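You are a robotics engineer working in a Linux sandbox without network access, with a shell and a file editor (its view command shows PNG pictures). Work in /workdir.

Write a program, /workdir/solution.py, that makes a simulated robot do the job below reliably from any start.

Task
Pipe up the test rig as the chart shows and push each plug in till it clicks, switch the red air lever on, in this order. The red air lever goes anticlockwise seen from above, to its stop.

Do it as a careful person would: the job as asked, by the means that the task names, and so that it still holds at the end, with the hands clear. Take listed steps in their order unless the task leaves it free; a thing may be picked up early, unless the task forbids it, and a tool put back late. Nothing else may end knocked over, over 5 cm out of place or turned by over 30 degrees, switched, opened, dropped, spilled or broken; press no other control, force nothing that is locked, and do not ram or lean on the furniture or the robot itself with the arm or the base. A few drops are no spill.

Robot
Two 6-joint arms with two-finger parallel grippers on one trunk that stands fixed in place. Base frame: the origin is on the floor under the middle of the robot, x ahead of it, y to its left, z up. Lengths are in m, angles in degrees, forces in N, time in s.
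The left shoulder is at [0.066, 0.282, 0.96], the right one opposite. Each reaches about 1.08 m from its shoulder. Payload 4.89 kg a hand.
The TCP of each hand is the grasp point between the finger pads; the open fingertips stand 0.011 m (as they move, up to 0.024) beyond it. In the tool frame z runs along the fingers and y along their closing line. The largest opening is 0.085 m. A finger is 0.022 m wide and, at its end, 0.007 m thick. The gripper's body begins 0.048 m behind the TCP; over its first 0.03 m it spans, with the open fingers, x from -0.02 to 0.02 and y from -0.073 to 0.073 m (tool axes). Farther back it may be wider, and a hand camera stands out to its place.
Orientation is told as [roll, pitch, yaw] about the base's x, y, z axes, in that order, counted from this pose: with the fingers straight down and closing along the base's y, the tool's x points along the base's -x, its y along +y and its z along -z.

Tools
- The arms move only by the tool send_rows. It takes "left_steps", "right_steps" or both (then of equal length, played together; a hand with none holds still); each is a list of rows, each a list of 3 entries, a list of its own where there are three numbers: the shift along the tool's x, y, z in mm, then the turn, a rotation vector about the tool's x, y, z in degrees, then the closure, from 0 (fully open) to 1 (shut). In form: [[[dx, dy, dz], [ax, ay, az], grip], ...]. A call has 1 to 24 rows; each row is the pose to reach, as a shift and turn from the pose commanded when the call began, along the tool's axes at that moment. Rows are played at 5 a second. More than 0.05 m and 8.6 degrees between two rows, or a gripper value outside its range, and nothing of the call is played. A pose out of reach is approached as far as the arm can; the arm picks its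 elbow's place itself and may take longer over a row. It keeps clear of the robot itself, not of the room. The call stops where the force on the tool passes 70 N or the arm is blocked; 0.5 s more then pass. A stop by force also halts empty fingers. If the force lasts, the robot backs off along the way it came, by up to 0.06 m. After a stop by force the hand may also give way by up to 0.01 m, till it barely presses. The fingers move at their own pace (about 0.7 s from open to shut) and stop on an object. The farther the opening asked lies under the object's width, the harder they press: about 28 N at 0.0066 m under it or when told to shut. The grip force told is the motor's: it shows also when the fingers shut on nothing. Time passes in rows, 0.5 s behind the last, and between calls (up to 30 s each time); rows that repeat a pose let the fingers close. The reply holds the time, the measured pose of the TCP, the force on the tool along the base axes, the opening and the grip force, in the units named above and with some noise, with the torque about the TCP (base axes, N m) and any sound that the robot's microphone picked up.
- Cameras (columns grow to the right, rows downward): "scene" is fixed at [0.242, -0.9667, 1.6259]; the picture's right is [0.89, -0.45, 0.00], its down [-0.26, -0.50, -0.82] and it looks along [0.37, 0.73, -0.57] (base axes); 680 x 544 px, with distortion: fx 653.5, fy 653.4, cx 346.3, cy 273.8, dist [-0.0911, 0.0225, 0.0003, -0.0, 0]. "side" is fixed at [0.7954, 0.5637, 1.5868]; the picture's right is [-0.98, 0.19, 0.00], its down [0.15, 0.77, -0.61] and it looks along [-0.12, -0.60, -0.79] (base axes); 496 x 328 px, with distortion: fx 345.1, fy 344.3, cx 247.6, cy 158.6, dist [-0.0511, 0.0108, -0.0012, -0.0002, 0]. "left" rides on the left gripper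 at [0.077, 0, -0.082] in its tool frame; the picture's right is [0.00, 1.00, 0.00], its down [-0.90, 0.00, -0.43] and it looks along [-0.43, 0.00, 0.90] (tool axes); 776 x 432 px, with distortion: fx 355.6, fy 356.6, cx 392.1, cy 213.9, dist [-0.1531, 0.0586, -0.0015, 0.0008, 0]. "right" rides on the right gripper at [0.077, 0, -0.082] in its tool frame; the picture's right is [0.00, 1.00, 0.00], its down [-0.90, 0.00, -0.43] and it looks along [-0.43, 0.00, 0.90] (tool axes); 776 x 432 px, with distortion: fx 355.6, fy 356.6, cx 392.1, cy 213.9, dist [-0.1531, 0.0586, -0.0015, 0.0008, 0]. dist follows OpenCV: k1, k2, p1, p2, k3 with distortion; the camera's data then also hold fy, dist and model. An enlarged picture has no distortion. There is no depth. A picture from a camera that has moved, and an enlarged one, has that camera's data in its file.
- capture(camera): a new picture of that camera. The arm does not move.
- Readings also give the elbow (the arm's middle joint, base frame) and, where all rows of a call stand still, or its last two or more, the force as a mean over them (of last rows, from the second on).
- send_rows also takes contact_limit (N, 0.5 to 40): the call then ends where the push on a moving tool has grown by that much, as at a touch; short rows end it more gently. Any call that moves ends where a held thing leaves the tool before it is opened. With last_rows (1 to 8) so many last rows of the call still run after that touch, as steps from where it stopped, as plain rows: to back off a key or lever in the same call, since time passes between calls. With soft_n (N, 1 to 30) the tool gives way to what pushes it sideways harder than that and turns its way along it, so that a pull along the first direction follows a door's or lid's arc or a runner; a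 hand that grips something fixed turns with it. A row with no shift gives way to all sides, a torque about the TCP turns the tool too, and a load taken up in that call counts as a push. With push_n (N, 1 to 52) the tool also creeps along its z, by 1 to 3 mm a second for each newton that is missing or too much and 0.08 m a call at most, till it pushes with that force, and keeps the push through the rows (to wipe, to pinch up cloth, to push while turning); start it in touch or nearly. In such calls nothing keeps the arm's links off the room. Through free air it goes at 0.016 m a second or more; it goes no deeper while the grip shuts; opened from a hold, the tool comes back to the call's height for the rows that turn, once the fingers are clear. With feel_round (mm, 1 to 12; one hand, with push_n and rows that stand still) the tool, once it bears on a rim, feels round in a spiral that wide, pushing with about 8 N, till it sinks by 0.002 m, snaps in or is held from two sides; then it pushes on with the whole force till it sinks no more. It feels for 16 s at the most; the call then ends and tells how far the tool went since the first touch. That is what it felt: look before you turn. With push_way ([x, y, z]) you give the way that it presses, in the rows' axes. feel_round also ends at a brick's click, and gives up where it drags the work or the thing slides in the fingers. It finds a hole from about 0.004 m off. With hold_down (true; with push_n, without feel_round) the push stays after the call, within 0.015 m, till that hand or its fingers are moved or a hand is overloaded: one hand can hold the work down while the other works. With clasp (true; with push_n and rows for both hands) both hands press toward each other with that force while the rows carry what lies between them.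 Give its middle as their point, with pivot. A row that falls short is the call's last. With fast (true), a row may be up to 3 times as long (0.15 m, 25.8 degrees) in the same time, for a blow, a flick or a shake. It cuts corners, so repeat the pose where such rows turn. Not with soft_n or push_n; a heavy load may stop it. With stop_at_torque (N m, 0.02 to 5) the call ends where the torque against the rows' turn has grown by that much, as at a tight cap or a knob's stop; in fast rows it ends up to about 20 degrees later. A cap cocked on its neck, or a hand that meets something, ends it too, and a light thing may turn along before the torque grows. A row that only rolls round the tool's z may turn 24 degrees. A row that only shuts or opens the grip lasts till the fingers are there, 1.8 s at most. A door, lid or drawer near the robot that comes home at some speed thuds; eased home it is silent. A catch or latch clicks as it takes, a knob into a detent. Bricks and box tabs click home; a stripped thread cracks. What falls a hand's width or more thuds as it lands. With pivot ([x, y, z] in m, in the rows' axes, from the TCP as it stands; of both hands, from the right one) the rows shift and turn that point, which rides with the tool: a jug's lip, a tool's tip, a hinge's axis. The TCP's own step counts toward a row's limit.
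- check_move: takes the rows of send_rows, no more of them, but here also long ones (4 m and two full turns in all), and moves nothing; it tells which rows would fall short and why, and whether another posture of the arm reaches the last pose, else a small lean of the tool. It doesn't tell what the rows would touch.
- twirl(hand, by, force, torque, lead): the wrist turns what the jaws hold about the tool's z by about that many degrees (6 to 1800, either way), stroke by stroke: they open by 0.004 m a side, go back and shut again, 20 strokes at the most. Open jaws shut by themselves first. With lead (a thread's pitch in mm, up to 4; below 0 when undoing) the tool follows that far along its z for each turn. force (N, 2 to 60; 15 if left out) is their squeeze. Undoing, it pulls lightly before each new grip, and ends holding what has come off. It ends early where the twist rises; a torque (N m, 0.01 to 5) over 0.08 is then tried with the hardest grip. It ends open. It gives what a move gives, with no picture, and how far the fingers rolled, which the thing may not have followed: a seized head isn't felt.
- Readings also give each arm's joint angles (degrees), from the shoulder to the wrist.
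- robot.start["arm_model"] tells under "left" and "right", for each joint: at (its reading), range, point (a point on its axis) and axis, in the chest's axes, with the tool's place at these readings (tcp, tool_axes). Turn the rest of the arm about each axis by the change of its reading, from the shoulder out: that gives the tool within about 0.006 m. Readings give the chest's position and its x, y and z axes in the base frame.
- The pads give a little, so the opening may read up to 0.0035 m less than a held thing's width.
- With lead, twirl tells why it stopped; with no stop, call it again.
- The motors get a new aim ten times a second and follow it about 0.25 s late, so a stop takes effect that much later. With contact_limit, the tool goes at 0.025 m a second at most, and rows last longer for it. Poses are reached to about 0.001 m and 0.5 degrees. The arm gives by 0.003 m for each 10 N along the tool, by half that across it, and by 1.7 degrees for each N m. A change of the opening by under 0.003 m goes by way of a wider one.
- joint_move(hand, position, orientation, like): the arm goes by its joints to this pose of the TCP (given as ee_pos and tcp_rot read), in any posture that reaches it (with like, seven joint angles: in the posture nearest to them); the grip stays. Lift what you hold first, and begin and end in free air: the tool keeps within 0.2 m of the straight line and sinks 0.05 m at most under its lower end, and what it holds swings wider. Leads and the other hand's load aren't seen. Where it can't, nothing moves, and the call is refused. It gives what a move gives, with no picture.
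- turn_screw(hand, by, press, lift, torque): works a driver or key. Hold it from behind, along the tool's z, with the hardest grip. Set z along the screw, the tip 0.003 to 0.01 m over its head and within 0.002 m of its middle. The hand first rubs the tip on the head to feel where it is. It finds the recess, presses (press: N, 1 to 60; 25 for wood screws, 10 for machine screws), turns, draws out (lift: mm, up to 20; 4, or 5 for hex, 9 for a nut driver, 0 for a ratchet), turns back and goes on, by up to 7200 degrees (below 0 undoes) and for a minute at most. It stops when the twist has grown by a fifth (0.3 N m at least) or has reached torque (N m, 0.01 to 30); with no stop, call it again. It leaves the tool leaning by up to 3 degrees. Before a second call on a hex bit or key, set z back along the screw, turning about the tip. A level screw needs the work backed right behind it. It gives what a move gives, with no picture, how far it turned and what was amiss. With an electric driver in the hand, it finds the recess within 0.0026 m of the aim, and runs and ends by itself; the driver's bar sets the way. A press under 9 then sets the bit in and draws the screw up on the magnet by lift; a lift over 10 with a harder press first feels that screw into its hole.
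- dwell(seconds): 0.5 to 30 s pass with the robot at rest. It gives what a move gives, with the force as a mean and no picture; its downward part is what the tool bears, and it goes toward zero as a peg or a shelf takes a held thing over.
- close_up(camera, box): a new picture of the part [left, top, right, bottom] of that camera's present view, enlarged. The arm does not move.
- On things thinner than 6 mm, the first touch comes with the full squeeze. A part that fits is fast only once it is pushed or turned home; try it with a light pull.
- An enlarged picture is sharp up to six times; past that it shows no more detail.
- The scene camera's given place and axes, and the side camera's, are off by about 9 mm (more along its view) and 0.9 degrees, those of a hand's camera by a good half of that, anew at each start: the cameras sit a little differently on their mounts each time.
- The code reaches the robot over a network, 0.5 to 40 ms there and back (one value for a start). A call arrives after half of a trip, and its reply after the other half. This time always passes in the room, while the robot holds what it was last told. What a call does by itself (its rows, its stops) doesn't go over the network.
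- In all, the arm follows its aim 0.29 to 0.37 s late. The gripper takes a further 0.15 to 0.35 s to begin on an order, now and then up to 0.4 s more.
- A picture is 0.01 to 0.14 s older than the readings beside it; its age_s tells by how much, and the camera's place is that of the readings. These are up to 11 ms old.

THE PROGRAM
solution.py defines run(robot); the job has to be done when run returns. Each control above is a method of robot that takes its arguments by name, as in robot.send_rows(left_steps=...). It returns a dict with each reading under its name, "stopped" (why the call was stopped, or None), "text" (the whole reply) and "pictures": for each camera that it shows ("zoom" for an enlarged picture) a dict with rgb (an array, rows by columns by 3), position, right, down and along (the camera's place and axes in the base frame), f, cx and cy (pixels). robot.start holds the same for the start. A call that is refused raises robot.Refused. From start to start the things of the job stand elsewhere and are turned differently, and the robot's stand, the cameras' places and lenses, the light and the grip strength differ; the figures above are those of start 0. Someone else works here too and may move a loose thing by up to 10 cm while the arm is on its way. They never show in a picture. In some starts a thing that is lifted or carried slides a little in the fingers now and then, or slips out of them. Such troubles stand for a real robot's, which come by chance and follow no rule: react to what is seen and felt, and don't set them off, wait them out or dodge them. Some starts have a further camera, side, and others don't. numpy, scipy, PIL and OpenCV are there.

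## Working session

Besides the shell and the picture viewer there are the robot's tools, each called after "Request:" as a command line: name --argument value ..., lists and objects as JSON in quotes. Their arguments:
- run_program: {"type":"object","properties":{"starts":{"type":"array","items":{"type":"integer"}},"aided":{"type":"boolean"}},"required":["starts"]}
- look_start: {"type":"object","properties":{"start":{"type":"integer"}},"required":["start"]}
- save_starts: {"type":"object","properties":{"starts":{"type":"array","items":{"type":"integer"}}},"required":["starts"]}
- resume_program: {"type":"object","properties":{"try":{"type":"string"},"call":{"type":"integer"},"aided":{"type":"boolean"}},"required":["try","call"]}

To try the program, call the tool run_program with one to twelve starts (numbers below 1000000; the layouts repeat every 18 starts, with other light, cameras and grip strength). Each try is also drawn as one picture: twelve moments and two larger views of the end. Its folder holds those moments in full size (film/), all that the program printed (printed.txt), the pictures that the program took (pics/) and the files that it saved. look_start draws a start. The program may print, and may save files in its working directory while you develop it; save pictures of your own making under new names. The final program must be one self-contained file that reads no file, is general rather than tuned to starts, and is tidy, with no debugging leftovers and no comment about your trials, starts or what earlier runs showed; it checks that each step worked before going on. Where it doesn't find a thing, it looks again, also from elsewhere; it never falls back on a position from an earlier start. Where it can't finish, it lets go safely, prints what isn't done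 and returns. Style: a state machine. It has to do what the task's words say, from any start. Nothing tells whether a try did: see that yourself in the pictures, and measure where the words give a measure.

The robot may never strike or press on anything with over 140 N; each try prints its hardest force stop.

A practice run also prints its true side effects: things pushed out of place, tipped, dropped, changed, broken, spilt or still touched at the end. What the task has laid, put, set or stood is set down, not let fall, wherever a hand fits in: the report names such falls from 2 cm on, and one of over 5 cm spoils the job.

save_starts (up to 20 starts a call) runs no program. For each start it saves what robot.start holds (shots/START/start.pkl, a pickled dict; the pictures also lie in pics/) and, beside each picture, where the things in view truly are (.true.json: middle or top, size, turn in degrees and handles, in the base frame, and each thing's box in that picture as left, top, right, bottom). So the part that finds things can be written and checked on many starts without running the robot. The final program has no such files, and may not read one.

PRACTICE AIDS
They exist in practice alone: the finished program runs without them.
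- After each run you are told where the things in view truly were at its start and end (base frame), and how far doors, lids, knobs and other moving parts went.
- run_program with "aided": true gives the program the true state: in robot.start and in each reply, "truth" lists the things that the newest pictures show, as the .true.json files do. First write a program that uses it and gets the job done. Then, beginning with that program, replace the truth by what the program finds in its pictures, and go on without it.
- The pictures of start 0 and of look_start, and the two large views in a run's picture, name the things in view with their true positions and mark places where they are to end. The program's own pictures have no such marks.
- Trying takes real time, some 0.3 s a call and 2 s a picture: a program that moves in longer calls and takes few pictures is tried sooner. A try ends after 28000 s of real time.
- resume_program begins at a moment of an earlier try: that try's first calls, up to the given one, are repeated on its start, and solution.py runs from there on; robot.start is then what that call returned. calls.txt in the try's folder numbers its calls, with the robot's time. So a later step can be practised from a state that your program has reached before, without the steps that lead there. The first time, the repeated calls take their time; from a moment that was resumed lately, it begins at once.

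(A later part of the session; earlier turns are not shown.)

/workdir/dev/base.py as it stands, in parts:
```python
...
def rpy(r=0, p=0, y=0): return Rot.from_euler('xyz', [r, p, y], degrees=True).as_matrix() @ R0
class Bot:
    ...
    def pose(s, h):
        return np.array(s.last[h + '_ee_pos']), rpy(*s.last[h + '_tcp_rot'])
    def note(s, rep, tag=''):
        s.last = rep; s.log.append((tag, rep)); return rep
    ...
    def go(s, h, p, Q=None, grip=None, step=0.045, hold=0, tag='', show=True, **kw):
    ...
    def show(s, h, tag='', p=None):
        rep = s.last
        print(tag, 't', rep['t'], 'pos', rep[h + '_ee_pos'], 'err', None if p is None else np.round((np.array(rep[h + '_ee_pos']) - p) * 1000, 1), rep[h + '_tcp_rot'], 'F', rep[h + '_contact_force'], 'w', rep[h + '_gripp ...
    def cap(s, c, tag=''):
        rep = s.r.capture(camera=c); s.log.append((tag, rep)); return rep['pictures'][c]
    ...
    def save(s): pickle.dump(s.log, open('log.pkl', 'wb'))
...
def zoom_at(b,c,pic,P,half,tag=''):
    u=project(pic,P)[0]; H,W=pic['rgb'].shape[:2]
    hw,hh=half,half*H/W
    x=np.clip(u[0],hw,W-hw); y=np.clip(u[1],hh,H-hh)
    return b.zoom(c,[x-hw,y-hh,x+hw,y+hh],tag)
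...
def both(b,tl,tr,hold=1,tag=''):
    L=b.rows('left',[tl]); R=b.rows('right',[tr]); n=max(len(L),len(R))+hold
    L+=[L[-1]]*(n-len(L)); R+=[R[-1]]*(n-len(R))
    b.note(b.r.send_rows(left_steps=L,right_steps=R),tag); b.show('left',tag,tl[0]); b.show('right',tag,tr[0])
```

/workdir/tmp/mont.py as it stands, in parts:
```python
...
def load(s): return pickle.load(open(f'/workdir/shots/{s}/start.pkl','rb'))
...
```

View /workdir/tmp/s.png

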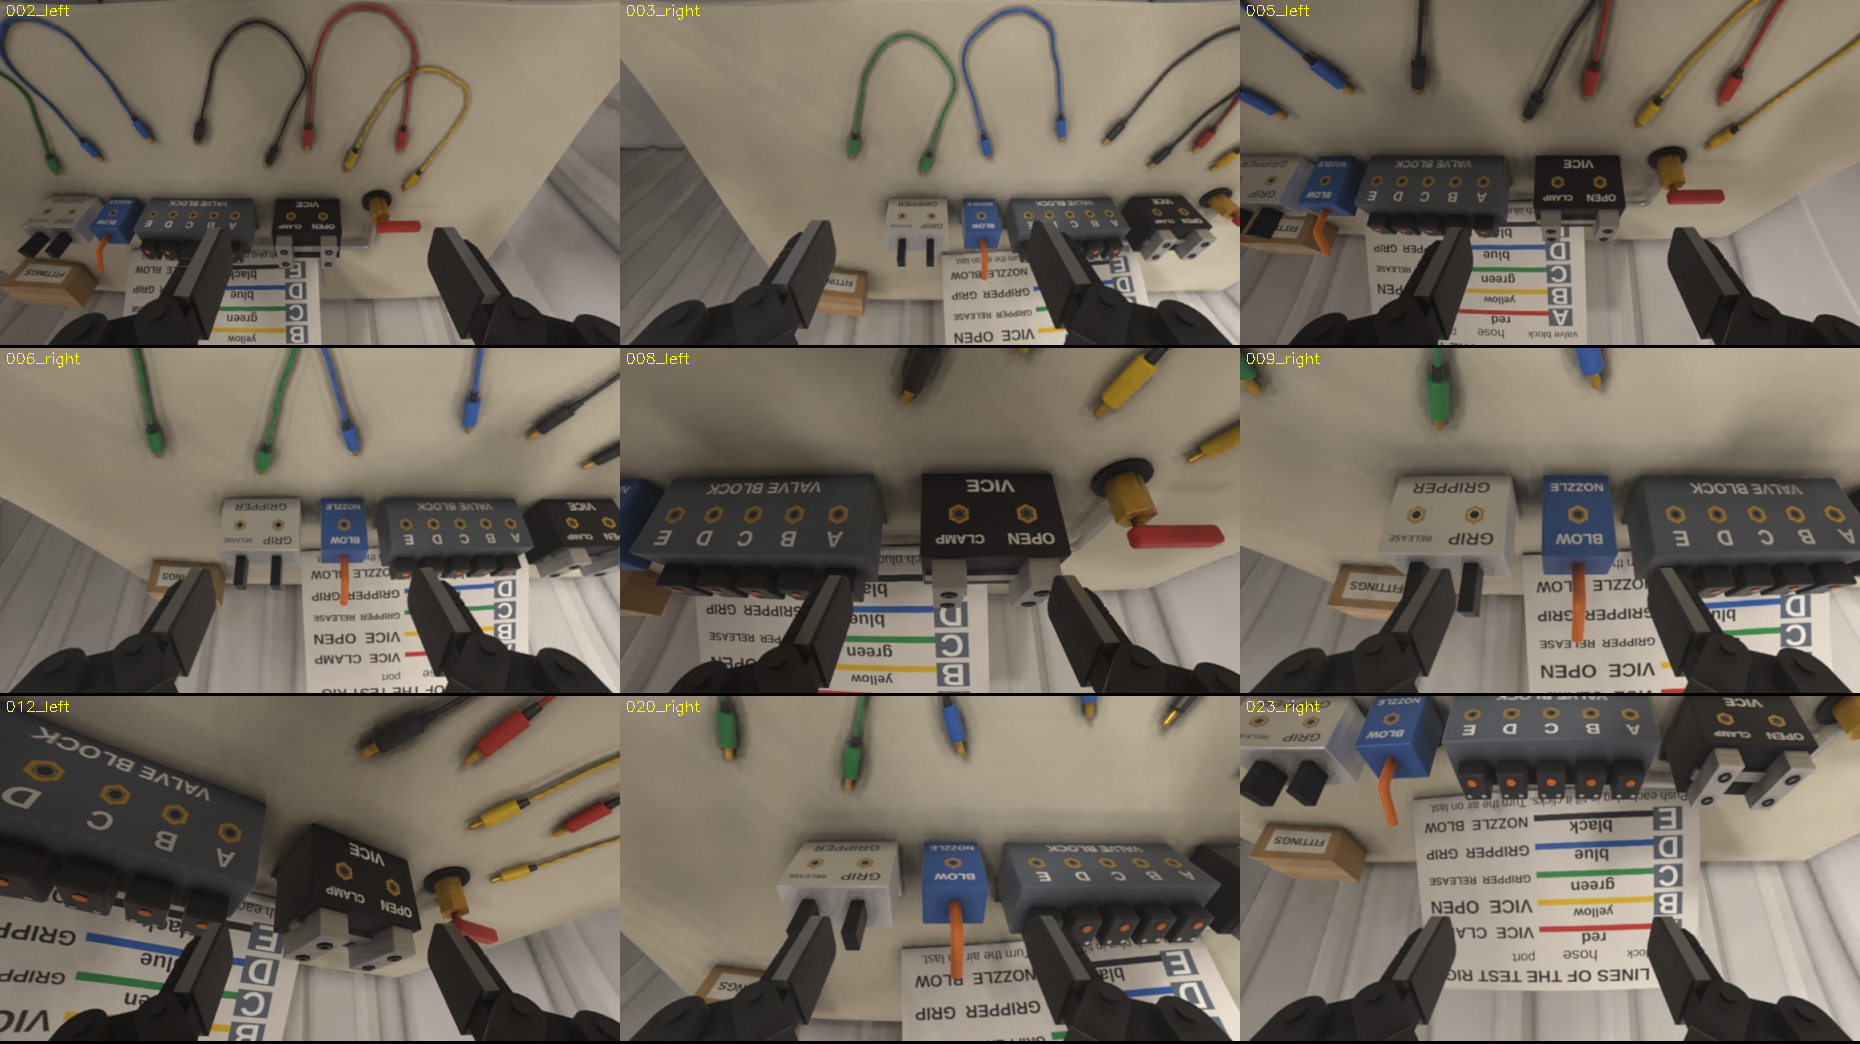

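```bash
cd /workdir; cat > dev/vis1.py <<'E'
import numpy as np, cv2, pickle, sys
from scipy.optimize import least_squares
from scipy.spatial.transform import Rotation as Rot
from scipy import ndimage
UP=np.array([0,0,1.])
def unit(v): v=np.asarray(v,float); return v/np.linalg.norm(v,axis=-1,keepdims=True)
class View:
    def __init__(s,pic,mount=np.zeros(6)):
        s.rgb=pic['rgb']; s.K=np.array([[pic['f'],0,pic['cx']],[0,pic.get('fy',pic['f']),pic['cy']],[0,0,1.]])
        s.dist=np.array(pic.get('dist',np.zeros(5)),float)
        s.told=np.array(pic['position'],float), Rot.from_matrix(np.array([pic['right'],pic['down'],pic['along']]).T).as_matrix()
        s.correct(mount)
    def correct(s,mount):
        p,R=s.told; s.pos=p+R@mount[:3]; s.axes=R@Rot.from_rotvec(mount[3:]).as_matrix()
    def pixels(s,P):
        c=(np.asarray(P)-s.pos)@s.axes
        z=np.maximum(c[...,2],1e-3); x=c[...,0]/z; y=c[...,1]/z; r2=x*x+y*y; k1,k2,p1,p2,k3=s.dist
        g=1+r2*(k1+r2*(k2+r2*k3))
        xd=x*g+2*p1*x*y+p2*(r2+2*x*x); yd=y*g+p1*(r2+2*y*y)+2*p2*x*y
        return np.stack([s.K[0,0]*xd+s.K[0,2],s.K[1,1]*yd+s.K[1,2]],-1)
    def rays(s,uv):
        n=cv2.undistortPointsIter(np.array(uv,float).reshape(-1,1,2),s.K,s.dist,None,None,(3,30,1e-9))[:,0]
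        return unit(np.c_[n,np.ones(len(n))]@s.axes.T)
    def sample(s,img,P,fill=0):
        uv=np.clip(s.pixels(P),-1e4,1e4).astype(np.float32)
        return cv2.remap(img,uv[...,0],uv[...,1],cv2.INTER_LINEAR,borderValue=fill)
def grid(c,u,v,hu,hv,res):
    a=np.arange(-round(hu/res),round(hu/res)+1)*res; b=np.arange(-round(hv/res),round(hv/res)+1)*res
    return np.asarray(c)+a[None,:,None]*u+b[:,None,None]*v
def ring_template(res):
    a=np.arange(-round(0.0105/res),round(0.0105/res)+1)*res; r=np.hypot(a[None],a[:,None])
    return np.exp(-((r-0.0065)/0.0018)**2).astype(np.float32)
def brass(rgb): f=rgb.astype(np.float32); return f[...,0]-f[...,2]
def ring_scores(view,P,res):
    t=ring_template(res); flat=view.sample(brass(view.rgb),P); k=len(t)//2
    ncc=cv2.matchTemplate(flat,t,cv2.TM_CCOEFF_NORMED); amp=cv2.matchTemplate(flat,t,cv2.TM_CCOEFF)/((t-t.mean())**2).sum()
    return np.pad(ncc*(amp>12),k)
def find_rings(view):
    found=[]
    for depth in 0.15*1.15**np.arange(7):
        res=0.001
        P=grid(view.pos+[depth,0,-1.1*depth],np.array([0,1.,0]),UP,2.0*depth,0.9*depth,res)
        S=ring_scores(view,P,res)
        for i,j in zip(*np.nonzero((S>0.55)&(S==ndimage.maximum_filter(S,15)))): found.append((S[i,j],P[i,j]))
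    out=[]
    for sc,P in sorted(found,key=lambda f:-f[0]):
        if all(np.linalg.norm(unit(P-view.pos)-unit(Q-view.pos))>0.03 for _,Q in out): out.append((sc,P))
    return out
def pin_ring(view,guess,side,reach):
    res=0.0004; P=grid(guess,side,UP,0.0105+reach,0.0105+reach,res); S=ring_scores(view,P,res)
    i,j=np.unravel_index(S.argmax(),S.shape)
    if S[i,j]<0.6 or S[i-1:i+2,j-1:j+2].min()<=0: return None
    d=lambda a,b,c:0.5*(a-c)/(a-2*b+c)
    return view.pixels(P[i,j]+res*(d(*S[i,j-1:j+2])*side+d(*S[i-1:i+2,j])*UP)),S[i,j]
E
cat > tmp/t1.py <<'E'
import sys,glob,time; sys.path.insert(0,'dev')
from vis1 import *
np.set_printoptions(precision=2,suppress=True,linewidth=200)
Y=np.array([-0.318,-0.27,-0.19,-0.11,-0.074,-0.038,-0.002,0.034,0.128,0.18])
for run in sorted(glob.glob('runs/004_*')):
    log=pickle.load(open(run+'/log.pkl','rb'))
    dy=[t for r in log for t in r[1].get('truth',[]) if 'lever' in t['name']][0]['pivot'][1]-0.27
    X0=np.c_[np.full(10,0.88),Y+dy,np.full(10,0.78)]
    obs=[]; print(run)
    for tag,rep in log:
        for c,pic in rep.get('pictures',{}).items():
            v=View(pic)
            if tag in('first','second'):
                t=time.time(); f=find_rings(v); print(' ',tag,c,len(f),round(time.time()-t,1),' '.join('%.2f(%d,%d)'%(s,P[0]*1000,P[1]*1000) for s,P in sorted(f,key=lambda a:a[1][1]))) if run[-2:] in('15','t1') else 0
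            if tag.startswith('cal') or tag=='second':
                for k in range(10):
                    r=pin_ring(v,X0[k],np.array([0,1.,0]),0.014)
                    if r is not None: obs.append((c=='left',v,k,r[0],r[1]))
    def res(x):
        X=x[12:].reshape(10,3); out=[]
        for h,v,k,uv,sc in obs:
            v.correct(x[6*h:6*h+6]); out.append((v.pixels(X[k])-uv)/0.3)
        return np.r_[np.concatenate(out),x[:12]/np.tile([.005]*3+[.01]*3,2)]
    r=least_squares(res,np.r_[np.zeros(12),X0.ravel()],loss='soft_l1',x_scale=0.001)
    print('  n',len(obs),'minscore',min(o[4] for o in obs),'rms px',np.sqrt(np.mean(r.fun[:-12]**2))*0.3,'max',np.abs(r.fun[:-12]).max()*.3,'mount',r.x[:12]*1000)
    print(((r.x[12:].reshape(10,3)-X0)*1000).T)
E
python3 tmp/t1.py
```

```text
runs/004_start1
  first left 8 0.6 0.66(871,-297) 0.76(871,-219) 0.77(871,-183) 0.78(871,-147) 0.79(871,-111) 0.79(871,-75) 0.84(871,16) 0.87(871,68)
  first right 10 0.5 0.88(871,-412) 0.89(871,-365) 0.73(871,-286) 0.85(871,-209) 0.86(871,-174) 0.84(871,-138) 0.85(871,-103) 0.82(871,-67) 0.84(871,23) 0.83(871,74)
  second left 7 0.4 0.91(869,-219) 0.88(869,-182) 0.89(869,-146) 0.92(869,-110) 0.91(869,-74) 0.92(869,17) 0.93(869,70)
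  second right 11 0.4 0.93(869,-407) 0.93(869,-361) 0.83(914,-299) 0.91(869,-207) 0.89(914,-172) 0.90(869,-138) 0.89(869,-103) 0.89(914,-51) 0.92(869,21) 0.56(765,47) 0.91(869,72)
  n 55 minscore 0.8059291 rms px 2.010097657213714 max 15.922454441058903 mount [ -2.22   0.04  -4.1    0.2   -3.15   6.03  12.11  -5.14   6.1  -21.42 -34.21  -1.21]
[[-5.38 -5.34 -5.09 -4.71 -4.53 -6.2  -5.15 -5.56 -5.35 -4.58]
 [-1.68 -1.72 -0.67 -2.37 -2.14 -3.39 -2.51 -3.21 -3.98 -3.81]
 [-0.47 -0.38 -0.36 -0.42 -0.51  0.76  0.13  1.01  0.7  -0.49]]
runs/004_start15
  first left 9 0.4 0.82(871,-199) 0.64(871,-121) 0.79(871,-45) 0.81(871,-10) 0.82(871,24) 0.84(871,59) 0.85(871,94) 0.87(871,184) 0.86(871,235)
  first right 10 0.4 0.89(871,-270) 0.90(871,-222) 0.70(871,-142) 0.81(871,-65) 0.80(871,-30) 0.79(871,5) 0.80(871,41) 0.79(871,76) 0.77(871,167) 0.76(871,219)
  second left 10 0.4 0.88(869,-198) 0.78(914,-165) 0.89(869,-46) 0.91(869,-11) 0.91(869,23) 0.92(869,58) 0.93(869,93) 0.92(869,182) 0.63(869,182) 0.93(869,233)
  second right 12 0.5 0.93(870,-268) 0.92(870,-221) 0.60(767,-219) 0.81(915,-136) 0.91(870,-65) 0.91(870,-30) 0.73(915,-7) 0.88(870,4) 0.89(870,40) 0.88(870,75) 0.85(870,165) 0.88(870,216)
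  n 79 minscore 0.614323 rms px 0.15988840268960766 max 0.4743064000494428 mount [ 0.11  0.63 -2.02 -0.71  2.18  4.11 -7.13 -2.05 -1.3  -2.44 -7.2   5.13]
[[-5.72 -5.6  -5.49 -5.23 -5.17 -5.17 -5.11 -5.04 -4.9  -4.8 ]
 [-0.28 -0.61 -0.08 -2.37 -2.49 -2.63 -2.77 -2.88 -4.94 -4.87]
 [-0.49 -0.43 -0.22 -0.12 -0.07  0.04  0.12  0.18  0.39  0.45]]
runs/004_start2
  n 74 minscore 0.6144814 rms px 0.21288667915070664 max 0.6931923746068662 mount [ 8.68 -4.3  -4.64 -1.3  -2.87 -3.09 -3.44 -1.75 -2.63 -6.52 -7.07 -7.21]
[[-5.97 -5.85 -5.74 -5.38 -5.21 -5.03 -4.93 -4.77 -4.17 -4.07]
 [-0.14 -0.28  0.46 -1.75 -1.78 -1.88 -1.79 -1.77 -3.62 -3.47]
 [-0.68 -0.59 -0.33 -0.25 -0.25 -0.22 -0.14 -0.11 -0.15  0.  ]]
runs/004_start29
  n 71 minscore 0.6661619 rms px 0.2174265849687824 max 1.304538846806281 mount [ 1.66 -2.34  3.51  1.23  7.15 -9.35 -5.13  1.13  9.12  0.77 -2.27 -8.89]
[[-5.08 -5.2  -5.21 -5.23 -5.25 -5.54 -5.5  -5.49 -5.31 -5.29]
 [-1.82 -1.86 -0.89 -2.73 -2.6  -2.73 -2.58 -2.4  -3.83 -3.39]
 [-0.06 -0.09 -0.37 -0.6  -0.73 -0.61 -0.77 -0.89 -1.28 -1.36]]
runs/004_start48
  n 67 minscore 0.6369938 rms px 0.20844846091460445 max 1.0180707375594409 mount [ 1.26 -1.5   4.4  -8.87  1.06  4.26 -3.65 -2.35  9.94 -4.28  1.57 -5.06]
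[[-5.11 -5.09 -5.02 -5.06 -4.98 -5.59 -5.54 -5.5  -5.69 -5.66]
 [-0.48 -0.6   0.18 -2.   -2.08 -2.63 -2.8  -2.94 -5.15 -5.24]
 [ 0.22  0.24  0.26  0.36  0.29  0.88  0.84  0.8   0.87  0.81]]
runs/004_start8
  n 71 minscore 0.7817136 rms px 0.11981572986375687 max 0.4510032762299261 mount [ 3.42 -1.59  9.67 -2.08 -8.28 -3.14 -0.13  0.42 -0.37  4.79  2.74  3.42]
[[-5.88 -5.92 -5.81 -5.55 -5.52 -5.48 -5.37 -5.15 -4.95 -4.76]
 [-1.39 -1.51 -0.71 -2.66 -2.6  -2.59 -2.54 -2.5  -4.05 -3.67]
 [ 0.03  0.12  0.15  0.12  0.19  0.23  0.23  0.13  0.16  0.12]]
```

```bash
cd /workdir; cat > dev/e4.py <<'E'
PY=dict(RELEASE=-0.319,GRIP=-0.271,BLOW=-0.19,E=-0.112,D=-0.076,C=-0.04,B=-0.004,A=0.032,CLAMP=0.124,OPEN=0.176)
CH=dict(red=('A','CLAMP'),yellow=('B','OPEN'),green=('RELEASE','C'),blue=('GRIP','D'),black=('BLOW','E'))
def path(b,h,pts,step=0.045,hold=1,grip=None,tag='',**kw):
    if grip is not None: b.grip[h]=grip
    while True:
        rows=b.rows(h,[(np.array(p,float),Q) for p,Q in pts],step)
        if len(rows)+hold<=24: break
        step*=1.15
        if step>0.049:
            for pt in pts: path(b,h,[pt],0.045,hold,None,tag,**kw)
            return b.last
    rows+=[rows[-1]]*hold
    rep=b.note(b.r.send_rows(**{h+'_steps':rows},**kw),tag); b.show(h,tag,pts[-1][0]); return rep
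def plugs(b,col):
    return [t for t in b.log[-1][1]['truth'] if t['name']==col+' plug']
def run(robot):
    b = Bot(robot)
    lev=[t for t in robot.start['truth'] if 'lever' in t['name']][0]; dy=lev['pivot'][1]-0.27
    port={k:np.array([0.875,v+dy,0.78]) for k,v in PY.items()}
    home={'left':(np.array([0.70,0.20+dy,1.0]),rpy(0,-5,0)),'right':(np.array([0.70,-0.22+dy,1.0]),rpy(0,-5,0))}
    away={'left':(np.array([0.62,0.42,1.0]),rpy(0,-5,0)),'right':(np.array([0.62,-0.46,1.0]),rpy(0,-5,0))}
    t0=time.time(); done=[]
    try:
        for col in ['black','blue','red','yellow','green']:
          for attempt in range(4):
            todo=[p for p in CH[col] if p not in done]
            if not todo: break
            both(b,home['left'],home['right'],tag='over')
            ps=[]
            for c in ('left','right'):
                b.cap(c,'over')
                for t in plugs(b,col):
                    if t['centre'][2]<0.77 and all(np.linalg.norm(np.subtract(t['centre'],q['centre']))>0.005 for q in ps): ps.append(t)
            ps.sort(key=lambda t:t['centre'][1])
            if len(ps)==2:
                k=int(np.mean([port[p][1] for p in todo])>np.mean([t['centre'][1] for t in ps])); t=ps[k]; name=todo[k]
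            elif ps: t=ps[0]; name=todo[0]
            else: print('no plug',col); break
            h='left' if col in('red','yellow') else 'right'; o='left' if h=='right' else 'right'
            print('PLUG',col,name,t['centre'],t['yaw']+90,t['tilt'])
            b.go(o,*away[o],show=False)
            for it in range(2):
                c=np.array(t['centre']); yaw=(t['yaw']+90+180)%360-180; a=np.array([np.cos(np.radians(yaw)),np.sin(np.radians(yaw)),0])
                Q=rpy(0,-20,yaw); g=c-a*0.010; g[2]=0.768
                path(b,h,[(g+[0,0,0.06],Q)],grip=0.72,tag='hover')
                pic=b.cap(h,'hover')
                t2=min(plugs(b,col),key=lambda q:np.linalg.norm(np.subtract(q['centre'],c)))
                moved=np.linalg.norm(np.subtract(t2['centre'],c))>0.004; t=t2
                if not moved: break
                print('MOVED',t)
            path(b,h,[(g+[0,0,0.008],Q)],step=0.02,tag='low')
            path(b,h,[(g,Q)],step=0.003,tag='down',contact_limit=8)
            path(b,h,[b.pose(h)],grip=1,hold=0,tag='close')
            pic=b.cap(h,'closed')
            def rel():
                p,R=b.pose(h); q=min(plugs(b,col),key=lambda q:np.linalg.norm(np.subtract(q['centre'],p)))
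                W=R@rpy(0,-20,0).T
                print('  inhand',np.round(W.T@(np.array(q['centre'])-p)*1000,1),q['yaw']+90,q['tilt']); return W.T@(np.array(q['centre'])-p)
            rel()
            p0,Q0=b.pose(h); Q=rpy(0,-20,0); off=np.array([0.010+0.024,0,-0.0215]); T=port[name]-off
            back=p0.copy(); back[0]=min(back[0],0.80); back[2]+=0.004
            hi=back.copy(); hi[2]=T[2]+0.014
            path(b,h,[(back,Q0),(hi,Q0),(T+[-0.045,0,0.014],Q),(T+[-0.012,0,0],Q)],step=0.02,tag='carry')
            pic=b.cap(h,'front'); r=rel(); zoom_at(b,h,pic,port[name]-[0.025,0,0],100,'front')
            if b.last[h+'_gripper_width']<0.008: print('LOST'); path(b,h,[(T+[-0.05,0,0.06],Q)],grip=0.72); continue
            T=port[name]-r-[0.024,0,0]
            path(b,h,[(T+[-0.006,0,0],Q)],step=0.01,tag='near')
            rep=path(b,h,[(T+[0.020,0,0],Q)],step=0.002,hold=0,tag='push',contact_limit=24)
            if 'heard' in rep: done.append(name)
            else: print('NO CLICK')
            rep=path(b,h,[(b.pose(h)[0]+[-0.004,0,0],Q)],step=0.002,hold=2,tag='pull')
            path(b,h,[b.pose(h)],grip=0.74,hold=0,tag='open')
            path(b,h,[(b.pose(h)[0]+[-0.03,0,0.06],Q)],step=0.02,hold=0,tag='leave')
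        both(b,home['left'],home['right'],tag='over'); b.cap('left','over'); b.cap('right','over')
        h='left'; pv=np.array([0.88,0.27+dy,0.798+0.016])
        at=lambda a,z=0:(pv+0.042*np.array([-np.sin(np.radians(a)),np.cos(np.radians(a)),0])+[0,0,z],rpy(0,0,a-90))
        path(b,h,[at(0,0.06)],grip=0.55,tag='lever'); b.cap(h,'lever')
        path(b,h,[at(0)],step=0.015,tag='lever')
        path(b,h,[b.pose(h)],grip=1,hold=0,tag='close')
        for a in (30,60,85,90,93,96): rep=path(b,h,[at(x) for x in np.linspace(b.last['left_tcp_rot'][2]+90,a,6)[1:]],tag='turn%d'%a,stop_at_torque=1.0); print(rep['left_ft_torque'])
        path(b,h,[b.pose(h)],grip=0.55,hold=0,tag='open')
        path(b,h,[at(90,0.1)]); b.cap(h,'leverend')
        print('.'*1500); print(time.time()-t0,done)
    finally:
        b.save()
E
cat dev/base.py dev/e4.py > solution.py
```

```text
(no output)
```

Request:
run_program --starts '[0,1,2,3,9,12]' --aided true

```text
start 0: the program ran to its end; ended at 261 s after 196 calls; force stops 0; side effects: none; picture: runs/005_start0/film.png
truly, at the start (base frame, m): yellow hose middle [0.693, 0.21, 0.743]; yellow plug middle [0.812, 0.196, 0.746], turned -124.0 degrees; yellow plug middle [0.751, 0.104, 0.746], turned -124.0 degrees; red hose middle [0.643, 0.089, 0.743]; red plug middle [0.74, 0.161, 0.747], turned -80.0 degrees; red plug middle [0.757, 0.052, 0.746], turned -81.0 degrees; black hose middle [0.713, 0.042, 0.747]; black plug middle [0.822, 0.108, 0.746], turned -95.0 degrees; black plug middle [0.813, -0.001, 0.746], turned -95.0 degrees; blue hose middle [0.685, -0.118, 0.743]; blue plug middle [0.779, -0.042, 0.746], turned -78.0 degrees; blue plug middle [0.802, -0.15, 0.746], turned -78.0 degrees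; green hose middle [0.674, -0.389, 0.743]; green plug middle [0.772, -0.32, 0.746], turned -82.0 degrees; green plug middle [0.787, -0.429, 0.746], turned -82.0 degrees; red air lever middle [0.88, 0.296, 0.798], turned to 0.0 degrees (shut 0.0, open 90.0)
truly, at the end (base frame, m): yellow hose middle [0.763, 0.085, 0.76]; yellow plug middle [0.863, 0.176, 0.779], turned -90.0 degrees; yellow plug middle [0.863, -0.004, 0.78], turned -90.0 degrees; red hose middle [0.757, 0.076, 0.759]; red plug middle [0.862, 0.124, 0.779], turned -90.0 degrees; red plug middle [0.862, 0.032, 0.779], turned -89.0 degrees; black hose middle [0.762, -0.175, 0.76]; black plug middle [0.863, -0.112, 0.78], turned -91.0 degrees; black plug middle [0.863, -0.19, 0.78], turned -90.0 degrees; blue hose middle [0.765, -0.174, 0.759]; blue plug middle [0.863, -0.076, 0.779], turned -90.0 degrees; blue plug middle [0.863, -0.271, 0.779], turned -90.0 degrees; green hose middle [0.782, -0.179, 0.769]; green plug middle [0.863, -0.04, 0.78], turned -90.0 degrees; green plug middle [0.863, -0.319, 0.78], turned -90.0 degrees; red air lever middle [0.854, 0.27, 0.798], turned to 90.0 degrees (shut 0.0, open 90.0)
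truly, parts that move: red air lever turns from 0 (shut) to 90 (open) degrees: 0 at the start, 0 to 90 on the way, 90 at the end
w 0.0158 27.9 stop None [] {}
[0.13, 0.19, -0.02]
turn85 t 251.2 pos [0.8372, 0.2735, 0.8135] err [-1.  -0.2 -0.5] [0.1, 0.3, -4.9] F [-11.5, 5.6, -2.8] w 0.0158 27.7 stop None [] {}
[0.11, -0.12, 0.14]
turn90 t 253.1 pos [0.8369, 0.2701, 0.8134] err [-1.1  0.1 -0.6] [-0.2, 0.4, -0.1] F [-13.1, 4.8, -2.7] w 0.0158 27.2 stop None [] {}
[0.13, 0.64, 0.03]
turn93 t 255.3 pos [0.8371, 0.27, 0.8133] err [-1.   2.2 -0.7] [0.0, 0.3, 1.7] F [-17.7, 11.0, -2.8] w 0.0164 27.3 stop None [] {}
[0.18, 0.41, -0.66]
turn96 t 257.1 pos [0.8379, 0.2697, 0.8135] err [-0.3  4.1 -0.5] [0.5, 0.0, 6.3] F [-18.5, 21.0, -3.9] w 0.0183 27.9 stop None [] {}
[0.25, 0.44, -0.71]
open t 260.0 pos [0.8379, 0.27, 0.8137] err [0.  0.3 0.2] [-0.5, -1.3, 7.2] F [-1.5, -0.8, 0.4] w 0.0384 0.0 stop None [] {}
 t 261.4 pos [0.8444, 0.2621, 0.9184] err [ 6.4 -7.9  4.4] [-0.2, 0.3, 0.1] F [0.4, -0.3, -0.2] w 0.0384 0.0 stop None [] {}
................................................................................................................................................................................................................................................................................................................................................................................................................................................................................................................................................................................................................................................................................................................................................................................................................................................................................................................................................................................................................................................................................................................................................................................................................................................................................................................................................................................................................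............................................................................................................................................
429.37625002861023 ['BLOW', 'E', 'GRIP', 'D', 'A', 'CLAMP', 'B', 'OPEN', 'C', 'RELEASE']

start 1: the program ran to its end; ended at 289 s after 214 calls; force stops 0; side effects: none; picture: runs/005_start1/film.png
truly, at the start (base frame, m): yellow hose middle [0.63, 0.136, 0.743]; yellow plug middle [0.725, 0.21, 0.746], turned -79.0 degrees; yellow plug middle [0.746, 0.102, 0.746], turned -79.0 degrees; red hose middle [0.697, 0.001, 0.743]; red plug middle [0.802, 0.06, 0.746], turned -88.0 degrees; red plug middle [0.806, -0.05, 0.746], turned -88.0 degrees; black hose middle [0.646, -0.106, 0.743]; black plug middle [0.723, -0.031, 0.746], turned -65.0 degrees; black plug middle [0.77, -0.131, 0.746], turned -65.0 degrees; blue hose middle [0.564, -0.188, 0.739]; blue plug middle [0.683, -0.176, 0.746], turned -111.0 degrees; blue plug middle [0.643, -0.278, 0.746], turned -111.0 degrees; green hose middle [0.685, -0.39, 0.743]; green plug middle [0.805, -0.378, 0.746], turned -111.0 degrees; green plug middle [0.764, -0.481, 0.746], turned -111.0 degrees; red air lever middle [0.88, 0.196, 0.798], turned to 0.0 degrees (shut 0.0, open 90.0)
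truly, at the end (base frame, m): yellow hose middle [0.762, -0.015, 0.763]; yellow plug middle [0.863, 0.076, 0.779], turned -90.0 degrees; yellow plug middle [0.862, -0.104, 0.78], turned -90.0 degrees; red hose middle [0.758, -0.019, 0.76]; red plug middle [0.863, 0.024, 0.78], turned -90.0 degrees; red plug middle [0.863, -0.068, 0.78], turned -90.0 degrees; black hose middle [0.763, -0.229, 0.761]; black plug middle [0.863, -0.212, 0.78], turned -90.0 degrees; black plug middle [0.862, -0.29, 0.78], turned -90.0 degrees; blue hose middle [0.809, -0.228, 0.807]; blue plug middle [0.863, -0.175, 0.78], turned -92.0 degrees; blue plug middle [0.862, -0.37, 0.78], turned -93.0 degrees; green hose middle [0.782, -0.281, 0.771]; green plug middle [0.863, -0.14, 0.78], turned -89.0 degrees; green plug middle [0.863, -0.419, 0.78], turned -90.0 degrees; red air lever middle [0.854, 0.17, 0.798], turned to 90.0 degrees (shut 0.0, open 90.0)
truly, parts that move: red air lever turns from 0 (shut) to 90 (open) degrees: 0 at the start, 0 to 90 on the way, 90 at the end
.2, 0.5] F [-0.7, 0.9, 0.6] w 0.0161 37.9 stop stopped in row 5 (left hand): the torque grew by the amount asked; the commanded pose is now the measured one [] {'stopped in row 5 (left hand)': 'the torque grew by the amount asked; the commanded pose is now the measured one'}
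[-0.06, -0.17, -0.24]
turn96 t 286.5 pos [0.8381, 0.1698, 0.8138] err [-0.1  4.2 -0.2] [0.2, 0.1, 1.7] F [-1.1, 0.9, -0.2] w 0.0167 38.1 stop stopped in row 5 (left hand): the torque grew by the amount asked; the commanded pose is now the measured one [] {'stopped in row 5 (left hand)': 'the torque grew by the amount asked; the commanded pose is now the measured one'}
[-0.05, -0.02, -0.49]
open t 287.7 pos [0.8381, 0.1699, 0.8138] err [0.  0.1 0. ] [0.1, 0.2, 2.4] F [-0.2, -0.7, -0.3] w 0.0381 0.0 stop None [] {}
 t 289.2 pos [0.839, 0.17, 0.915] err [1. 0. 1.] [0.1, -0.1, -0.1] F [-0.2, -0.5, -0.4] w 0.0381 0.0 stop None [] {}
............................................................................................................................................................................................................................................................................................................................................................................................................................................................................................................................................................................................................................................................................................................................................................................................................................................................................................................................................................................................................................................................................................................................................................................................................................................................................................................................................................................................................................................................................................................................................................
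515.835684299469 ['BLOW', 'E', 'GRIP', 'D', 'A', 'CLAMP', 'B', 'OPEN', 'C', 'RELEASE']

start 2: the program ran to its end; ended at 315 s after 244 calls; force stops 2, the hardest at 76 N; side effects: none; picture: runs/005_start2/film.png
truly, at the start (base frame, m): yellow hose middle [0.767, 0.224, 0.743]; yellow plug middle [0.864, 0.296, 0.746], turned -81.0 degrees; yellow plug middle [0.881, 0.187, 0.746], turned -81.0 degrees; red hose middle [0.671, 0.028, 0.743]; red plug middle [0.766, 0.101, 0.746], turned -80.0 degrees; red plug middle [0.786, -0.007, 0.746], turned -80.0 degrees; black hose middle [0.619, -0.102, 0.744]; black plug middle [0.715, -0.029, 0.747], turned -77.0 degrees; black plug middle [0.734, -0.139, 0.746], turned -81.0 degrees; blue hose middle [0.624, -0.097, 0.745]; blue plug middle [0.745, -0.078, 0.746], turned -109.0 degrees; blue plug middle [0.707, -0.183, 0.746], turned -106.0 degrees; green hose middle [0.677, -0.31, 0.743]; green plug middle [0.796, -0.296, 0.746], turned -111.0 degrees; green plug middle [0.758, -0.399, 0.746], turned -111.0 degrees; red air lever middle [0.88, 0.246, 0.798], turned to 0.0 degrees (shut 0.0, open 90.0)
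truly, at the end (base frame, m): yellow hose middle [0.767, 0.224, 0.743]; yellow plug middle [0.864, 0.296, 0.746], turned -81.0 degrees; yellow plug middle [0.881, 0.187, 0.746], turned -81.0 degrees; red hose middle [0.758, 0.027, 0.76]; red plug middle [0.863, 0.074, 0.78], turned -90.0 degrees; red plug middle [0.863, -0.018, 0.78], turned -90.0 degrees; black hose middle [0.737, -0.184, 0.758]; black plug middle [0.86, -0.162, 0.779], turned -91.0 degrees; black plug middle [0.803, -0.239, 0.747], turned -106.0 degrees; blue hose middle [0.765, -0.222, 0.758]; blue plug middle [0.862, -0.126, 0.779], turned -90.0 degrees; blue plug middle [0.862, -0.321, 0.779], turned -91.0 degrees; green hose middle [0.785, -0.23, 0.764]; green plug middle [0.863, -0.09, 0.78], turned -90.0 degrees; green plug middle [0.863, -0.369, 0.78], turned -90.0 degrees; red air lever middle [0.854, 0.22, 0.798], turned to 90.0 degrees (shut 0.0, open 90.0)
truly, parts that move: red air lever turns from 0 (shut) to 90 (open) degrees: 0 at the start, 0 to 90 on the way, 90 at the end
, -0.01, -0.09]
turn90 t 306.3 pos [0.8379, 0.2202, 0.8132] err [-0.1  0.2 -0.8] [0.1, 0.2, -0.1] F [-4.1, 3.0, -5.4] w 0.0161 30.6 stop None [] {'stops so far': '2, the hardest at 76 N'}
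[0.04, -0.17, -0.01]
turn93 t 309.5 pos [0.838, 0.22, 0.8133] err [-0.1  2.2 -0.7] [0.2, -0.2, 2.0] F [-0.7, 7.9, -7.7] w 0.0165 30.8 stop None [] {'stops so far': '2, the hardest at 76 N'}
[0.09, -0.12, -0.67]
turn96 t 311.4 pos [0.839, 0.2197, 0.8136] err [ 0.8  4.1 -0.4] [0.3, -0.1, 6.0] F [-1.4, 19.5, -8.8] w 0.0183 30.9 stop None [] {'stops so far': '2, the hardest at 76 N'}
[0.17, -0.05, -0.87]
open t 313.5 pos [0.8391, 0.2198, 0.8138] err [0.1 0.1 0.2] [0.2, -0.1, 5.3] F [-0.5, 0.5, 0.2] w 0.0385 0.0 stop None [] {'stops so far': '2, the hardest at 76 N'}
 t 315.0 pos [0.8376, 0.2133, 0.9174] err [-0.4 -6.7  3.4] [-0.6, -0.2, 1.7] F [-0.3, -0.2, -0.5] w 0.0385 0.1 stop None [] {'stops so far': '2, the hardest at 76 N'}
............................................................................................................................................................................................................................................................................................................................................................................................................................................................................................................................................................................................................................................................................................................................................................................................................................................................................................................................................................................................................................................................................................................................................................................................................................................................................................................................................................................................................................................................................................................................................................
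552.0863261222839 ['BLOW', 'E', 'GRIP', 'D', 'A', 'CLAMP', 'C', 'RELEASE']

start 3: the program ran to its end; ended at 266 s after 196 calls; force stops 0; side effects: none; picture: runs/005_start3/film.png
truly, at the start (base frame, m): yellow hose middle [0.724, 0.279, 0.743]; yellow plug middle [0.824, 0.348, 0.746], turned -83.0 degrees; yellow plug middle [0.838, 0.238, 0.746], turned -83.0 degrees; red hose middle [0.713, 0.026, 0.743]; red plug middle [0.827, 0.062, 0.746], turned -100.0 degrees; red plug middle [0.81, -0.046, 0.746], turned -99.0 degrees; black hose middle [0.645, 0.059, 0.744]; black plug middle [0.745, 0.126, 0.746], turned -83.0 degrees; black plug middle [0.758, 0.018, 0.746], turned -83.0 degrees; blue hose middle [0.557, -0.109, 0.739]; blue plug middle [0.673, -0.08, 0.746], turned -103.0 degrees; blue plug middle [0.649, -0.187, 0.746], turned -103.0 degrees; green hose middle [0.668, -0.414, 0.743]; green plug middle [0.752, -0.327, 0.746], turned -71.0 degrees; green plug middle [0.787, -0.431, 0.746], turned -71.0 degrees; red air lever middle [0.88, 0.296, 0.798], turned to 0.0 degrees (shut 0.0, open 90.0)
truly, at the end (base frame, m): yellow hose middle [0.762, 0.085, 0.763]; yellow plug middle [0.863, 0.176, 0.78], turned -90.0 degrees; yellow plug middle [0.863, -0.004, 0.78], turned -90.0 degrees; red hose middle [0.758, 0.079, 0.76]; red plug middle [0.863, 0.124, 0.78], turned -90.0 degrees; red plug middle [0.863, 0.032, 0.78], turned -90.0 degrees; black hose middle [0.758, -0.152, 0.759]; black plug middle [0.863, -0.112, 0.78], turned -90.0 degrees; black plug middle [0.863, -0.19, 0.779], turned -90.0 degrees; blue hose middle [0.764, -0.176, 0.763]; blue plug middle [0.863, -0.076, 0.78], turned -90.0 degrees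; blue plug middle [0.863, -0.271, 0.78], turned -90.0 degrees; green hose middle [0.782, -0.179, 0.77]; green plug middle [0.863, -0.04, 0.78], turned -90.0 degrees; green plug middle [0.862, -0.319, 0.779], turned -90.0 degrees; red air lever middle [0.854, 0.27, 0.798], turned to 90.0 degrees (shut 0.0, open 90.0)
truly, parts that move: red air lever turns from 0 (shut) to 90 (open) degrees: 0 at the start, 0 to 90 on the way, 90 at the end
, 4.8] w 0.0159 24.3 stop None [] {}
[-0.07, -0.2, -0.05]
turn85 t 256.3 pos [0.8376, 0.2735, 0.815] err [-0.6 -0.2  1. ] [-0.2, 0.3, -4.8] F [-8.8, 5.4, 7.3] w 0.0159 25.1 stop None [] {}
[0.14, -0.08, 0.1]
turn90 t 258.1 pos [0.8374, 0.2702, 0.8149] err [-0.6  0.2  0.9] [0.0, 0.2, 0.0] F [-8.3, 5.9, 11.6] w 0.0159 24.4 stop None [] {}
[0.04, 0.44, 0.07]
turn93 t 260.8 pos [0.8377, 0.27, 0.8148] err [-0.4  2.2  0.8] [0.5, 0.1, 2.1] F [-9.7, 10.9, 11.3] w 0.0168 25.2 stop None [] {}
[0.32, 0.57, -0.63]
turn96 t 262.6 pos [0.8381, 0.2697, 0.8148] err [-0.1  4.1  0.8] [0.4, 0.0, 6.0] F [-11.8, 20.7, 11.8] w 0.0186 24.8 stop None [] {}
[0.36, 0.17, -0.58]
open t 264.7 pos [0.838, 0.2699, 0.8148] err [-0.1  0.2  0. ] [0.3, 0.0, 5.5] F [-0.6, 0.7, -0.2] w 0.0382 0.2 stop None [] {}
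 t 266.2 pos [0.8405, 0.2645, 0.9093] err [ 2.5 -5.5 -4.7] [-1.1, -0.5, 1.2] F [-0.4, 0.2, 0.3] w 0.0382 0.0 stop None [] {}
............................................................................................................................................................................................................................................................................................................................................................................................................................................................................................................................................................................................................................................................................................................................................................................................................................................................................................................................................................................................................................................................................................................................................................................................................................................................................................................................................................................................................................................................................................................................................................
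439.27592253685 ['BLOW', 'E', 'GRIP', 'D', 'CLAMP', 'A', 'B', 'OPEN', 'C', 'RELEASE']

start 9: the program ran to its end; ended at 267 s after 196 calls; force stops 0; side effects: none; picture: runs/005_start9/film.png
truly, at the start (base frame, m): yellow hose middle [0.717, 0.173, 0.743]; yellow plug middle [0.805, 0.256, 0.746], turned -74.0 degrees; yellow plug middle [0.835, 0.15, 0.746], turned -74.0 degrees; red hose middle [0.708, -0.067, 0.743]; red plug middle [0.819, -0.019, 0.746], turned -94.0 degrees; red plug middle [0.811, -0.129, 0.746], turned -94.0 degrees; black hose middle [0.686, -0.027, 0.744]; black plug middle [0.798, 0.018, 0.746], turned -95.0 degrees; black plug middle [0.788, -0.091, 0.746], turned -96.0 degrees; blue hose middle [0.6, -0.179, 0.743]; blue plug middle [0.715, -0.143, 0.746], turned -100.0 degrees; blue plug middle [0.696, -0.251, 0.746], turned -100.0 degrees; green hose middle [0.698, -0.445, 0.743]; green plug middle [0.808, -0.396, 0.746], turned -93.0 degrees; green plug middle [0.802, -0.506, 0.746], turned -93.0 degrees; red air lever middle [0.88, 0.196, 0.798], turned to 0.0 degrees (shut 0.0, open 90.0)
truly, at the end (base frame, m): yellow hose middle [0.762, -0.015, 0.762]; yellow plug middle [0.863, 0.076, 0.779], turned -90.0 degrees; yellow plug middle [0.862, -0.104, 0.779], turned -90.0 degrees; red hose middle [0.758, -0.022, 0.759]; red plug middle [0.862, 0.024, 0.779], turned -90.0 degrees; red plug middle [0.863, -0.068, 0.779], turned -90.0 degrees; black hose middle [0.758, -0.252, 0.759]; black plug middle [0.863, -0.212, 0.779], turned -90.0 degrees; black plug middle [0.863, -0.29, 0.78], turned -90.0 degrees; blue hose middle [0.764, -0.274, 0.764]; blue plug middle [0.863, -0.176, 0.78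], turned -90.0 degrees; blue plug middle [0.862, -0.371, 0.78], turned -90.0 degrees; green hose middle [0.782, -0.279, 0.771]; green plug middle [0.862, -0.14, 0.78], turned -89.0 degrees; green plug middle [0.863, -0.419, 0.78], turned -90.0 degrees; red air lever middle [0.854, 0.17, 0.798], turned to 90.0 degrees (shut 0.0, open 90.0)
truly, parts that move: red air lever turns from 0 (shut) to 90 (open) degrees: 0 at the start, 0 to 90 on the way, 90 at the end
 0.016 38.6 stop None [] {}
[-0.3, -0.47, -0.15]
turn85 t 257.3 pos [0.839, 0.1736, 0.8139] err [ 0.8 -0.1 -0.1] [0.1, -0.2, -4.7] F [6.4, -1.7, -0.4] w 0.016 38.8 stop None [] {}
[-0.16, -0.59, -0.22]
turn90 t 259.2 pos [0.8389, 0.1703, 0.8138] err [ 0.9  0.3 -0.2] [0.1, -0.2, -0.3] F [8.0, -2.9, -0.5] w 0.016 39.2 stop None [] {}
[0.0, 0.38, -0.26]
turn93 t 261.5 pos [0.8387, 0.1699, 0.8138] err [ 0.6  2.1 -0.2] [0.0, -0.3, 1.7] F [12.9, 1.7, -1.7] w 0.0164 39.1 stop None [] {}
[-0.2, -0.73, -0.98]
turn96 t 263.4 pos [0.8383, 0.1699, 0.8139] err [ 0.1  4.3 -0.1] [0.3, 0.2, 5.8] F [8.3, 9.5, -0.5] w 0.0185 39.0 stop None [] {}
[0.16, -0.01, -1.24]
open t 265.2 pos [0.8382, 0.1701, 0.8139] err [-0.1  0.2  0. ] [0.2, 0.1, 5.7] F [-0.8, 0.0, -0.6] w 0.0386 0.0 stop None [] {}
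 t 266.7 pos [0.8357, 0.1647, 0.9146] err [-2.3 -5.3  0.6] [-0.1, 0.4, 1.9] F [-0.2, -0.1, 0.0] w 0.0386 0.0 stop None [] {}
............................................................................................................................................................................................................................................................................................................................................................................................................................................................................................................................................................................................................................................................................................................................................................................................................................................................................................................................................................................................................................................................................................................................................................................................................................................................................................................................................................................................................................................................................................................................................................
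443.27241611480713 ['BLOW', 'E', 'GRIP', 'D', 'CLAMP', 'A', 'B', 'OPEN', 'C', 'RELEASE']

start 12: the program ran to its end; ended at 287 s after 214 calls; force stops 0; side effects: none; picture: runs/005_start12/film.png
truly, at the start (base frame, m): yellow hose middle [0.759, 0.334, 0.743]; yellow plug middle [0.879, 0.322, 0.746], turned -123.0 degrees; yellow plug middle [0.82, 0.23, 0.746], turned -123.0 degrees; red hose middle [0.687, 0.063, 0.743]; red plug middle [0.793, 0.069, 0.746], turned -102.0 degrees; red plug middle [0.77, -0.038, 0.746], turned -102.0 degrees; black hose middle [0.571, 0.017, 0.741]; black plug middle [0.671, 0.084, 0.747], turned -83.0 degrees; black plug middle [0.684, -0.025, 0.746], turned -83.0 degrees; blue hose middle [0.69, -0.181, 0.743]; blue plug middle [0.796, -0.124, 0.746], turned -89.0 degrees; blue plug middle [0.798, -0.234, 0.746], turned -89.0 degrees; green hose middle [0.579, -0.229, 0.741]; green plug middle [0.7, -0.22, 0.747], turned -111.0 degrees; green plug middle [0.655, -0.322, 0.746], turned -114.0 degrees; red air lever middle [0.88, 0.296, 0.798], turned to 0.0 degrees (shut 0.0, open 90.0)
truly, at the end (base frame, m): yellow hose middle [0.762, 0.085, 0.763]; yellow plug middle [0.863, 0.176, 0.78], turned -90.0 degrees; yellow plug middle [0.863, -0.004, 0.78], turned -90.0 degrees; red hose middle [0.762, 0.105, 0.761]; red plug middle [0.863, 0.124, 0.78], turned -90.0 degrees; red plug middle [0.863, 0.032, 0.78], turned -90.0 degrees; black hose middle [0.758, -0.15, 0.758]; black plug middle [0.863, -0.112, 0.779], turned -90.0 degrees; black plug middle [0.863, -0.19, 0.78], turned -90.0 degrees; blue hose middle [0.765, -0.169, 0.759]; blue plug middle [0.863, -0.076, 0.78],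 turned -90.0 degrees; blue plug middle [0.863, -0.27, 0.78], turned -92.0 degrees; green hose middle [0.783, -0.179, 0.769]; green plug middle [0.863, -0.04, 0.78], turned -90.0 degrees; green plug middle [0.863, -0.319, 0.779], turned -90.0 degrees; red air lever middle [0.854, 0.27, 0.798], turned to 90.0 degrees (shut 0.0, open 90.0)
truly, parts that move: red air lever turns from 0 (shut) to 90 (open) degrees: 0 at the start, 0 to 90 on the way, 90 at the end
9, -0.4, 0.6] w 0.016 34.7 stop None [] {}
[-0.17, -0.24, -0.22]
turn85 t 277.2 pos [0.8382, 0.2739, 0.814] err [ 0.   0.2 -0. ] [0.0, 0.0, -5.0] F [-6.0, 0.7, 0.6] w 0.016 34.4 stop None [] {}
[-0.07, -0.33, -0.06]
turn90 t 279.1 pos [0.8382, 0.2699, 0.814] err [ 0.2 -0.1 -0. ] [0.1, 0.2, 0.1] F [-1.6, 2.0, 1.8] w 0.016 35.0 stop None [] {}
[0.07, 0.56, -0.2]
turn93 t 281.8 pos [0.8383, 0.2699, 0.8141] err [0.2 2.1 0.1] [0.0, 0.0, 1.5] F [-1.6, 6.1, -1.2] w 0.0165 34.5 stop None [] {}
[-0.13, -0.49, -0.92]
turn96 t 283.6 pos [0.8388, 0.2698, 0.814] err [ 0.6  4.2 -0. ] [0.5, -0.1, 6.0] F [-2.5, 16.0, 1.1] w 0.0187 35.0 stop None [] {}
[0.0, -0.29, -1.03]
open t 285.8 pos [0.8389, 0.27, 0.8141] err [0.1 0.2 0.1] [0.3, -0.1, 5.2] F [0.1, -0.1, -1.2] w 0.0385 0.0 stop None [] {}
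 t 287.2 pos [0.8376, 0.2654, 0.9141] err [-0.4 -4.6  0.1] [-0.6, 0.0, 2.5] F [0.5, 0.2, 0.4] w 0.0385 0.1 stop None [] {}
............................................................................................................................................................................................................................................................................................................................................................................................................................................................................................................................................................................................................................................................................................................................................................................................................................................................................................................................................................................................................................................................................................................................................................................................................................................................................................................................................................................................................................................................................................................................................................
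526.8993570804596 ['BLOW', 'E', 'D', 'GRIP', 'CLAMP', 'A', 'B', 'OPEN', 'C', 'RELEASE']
```

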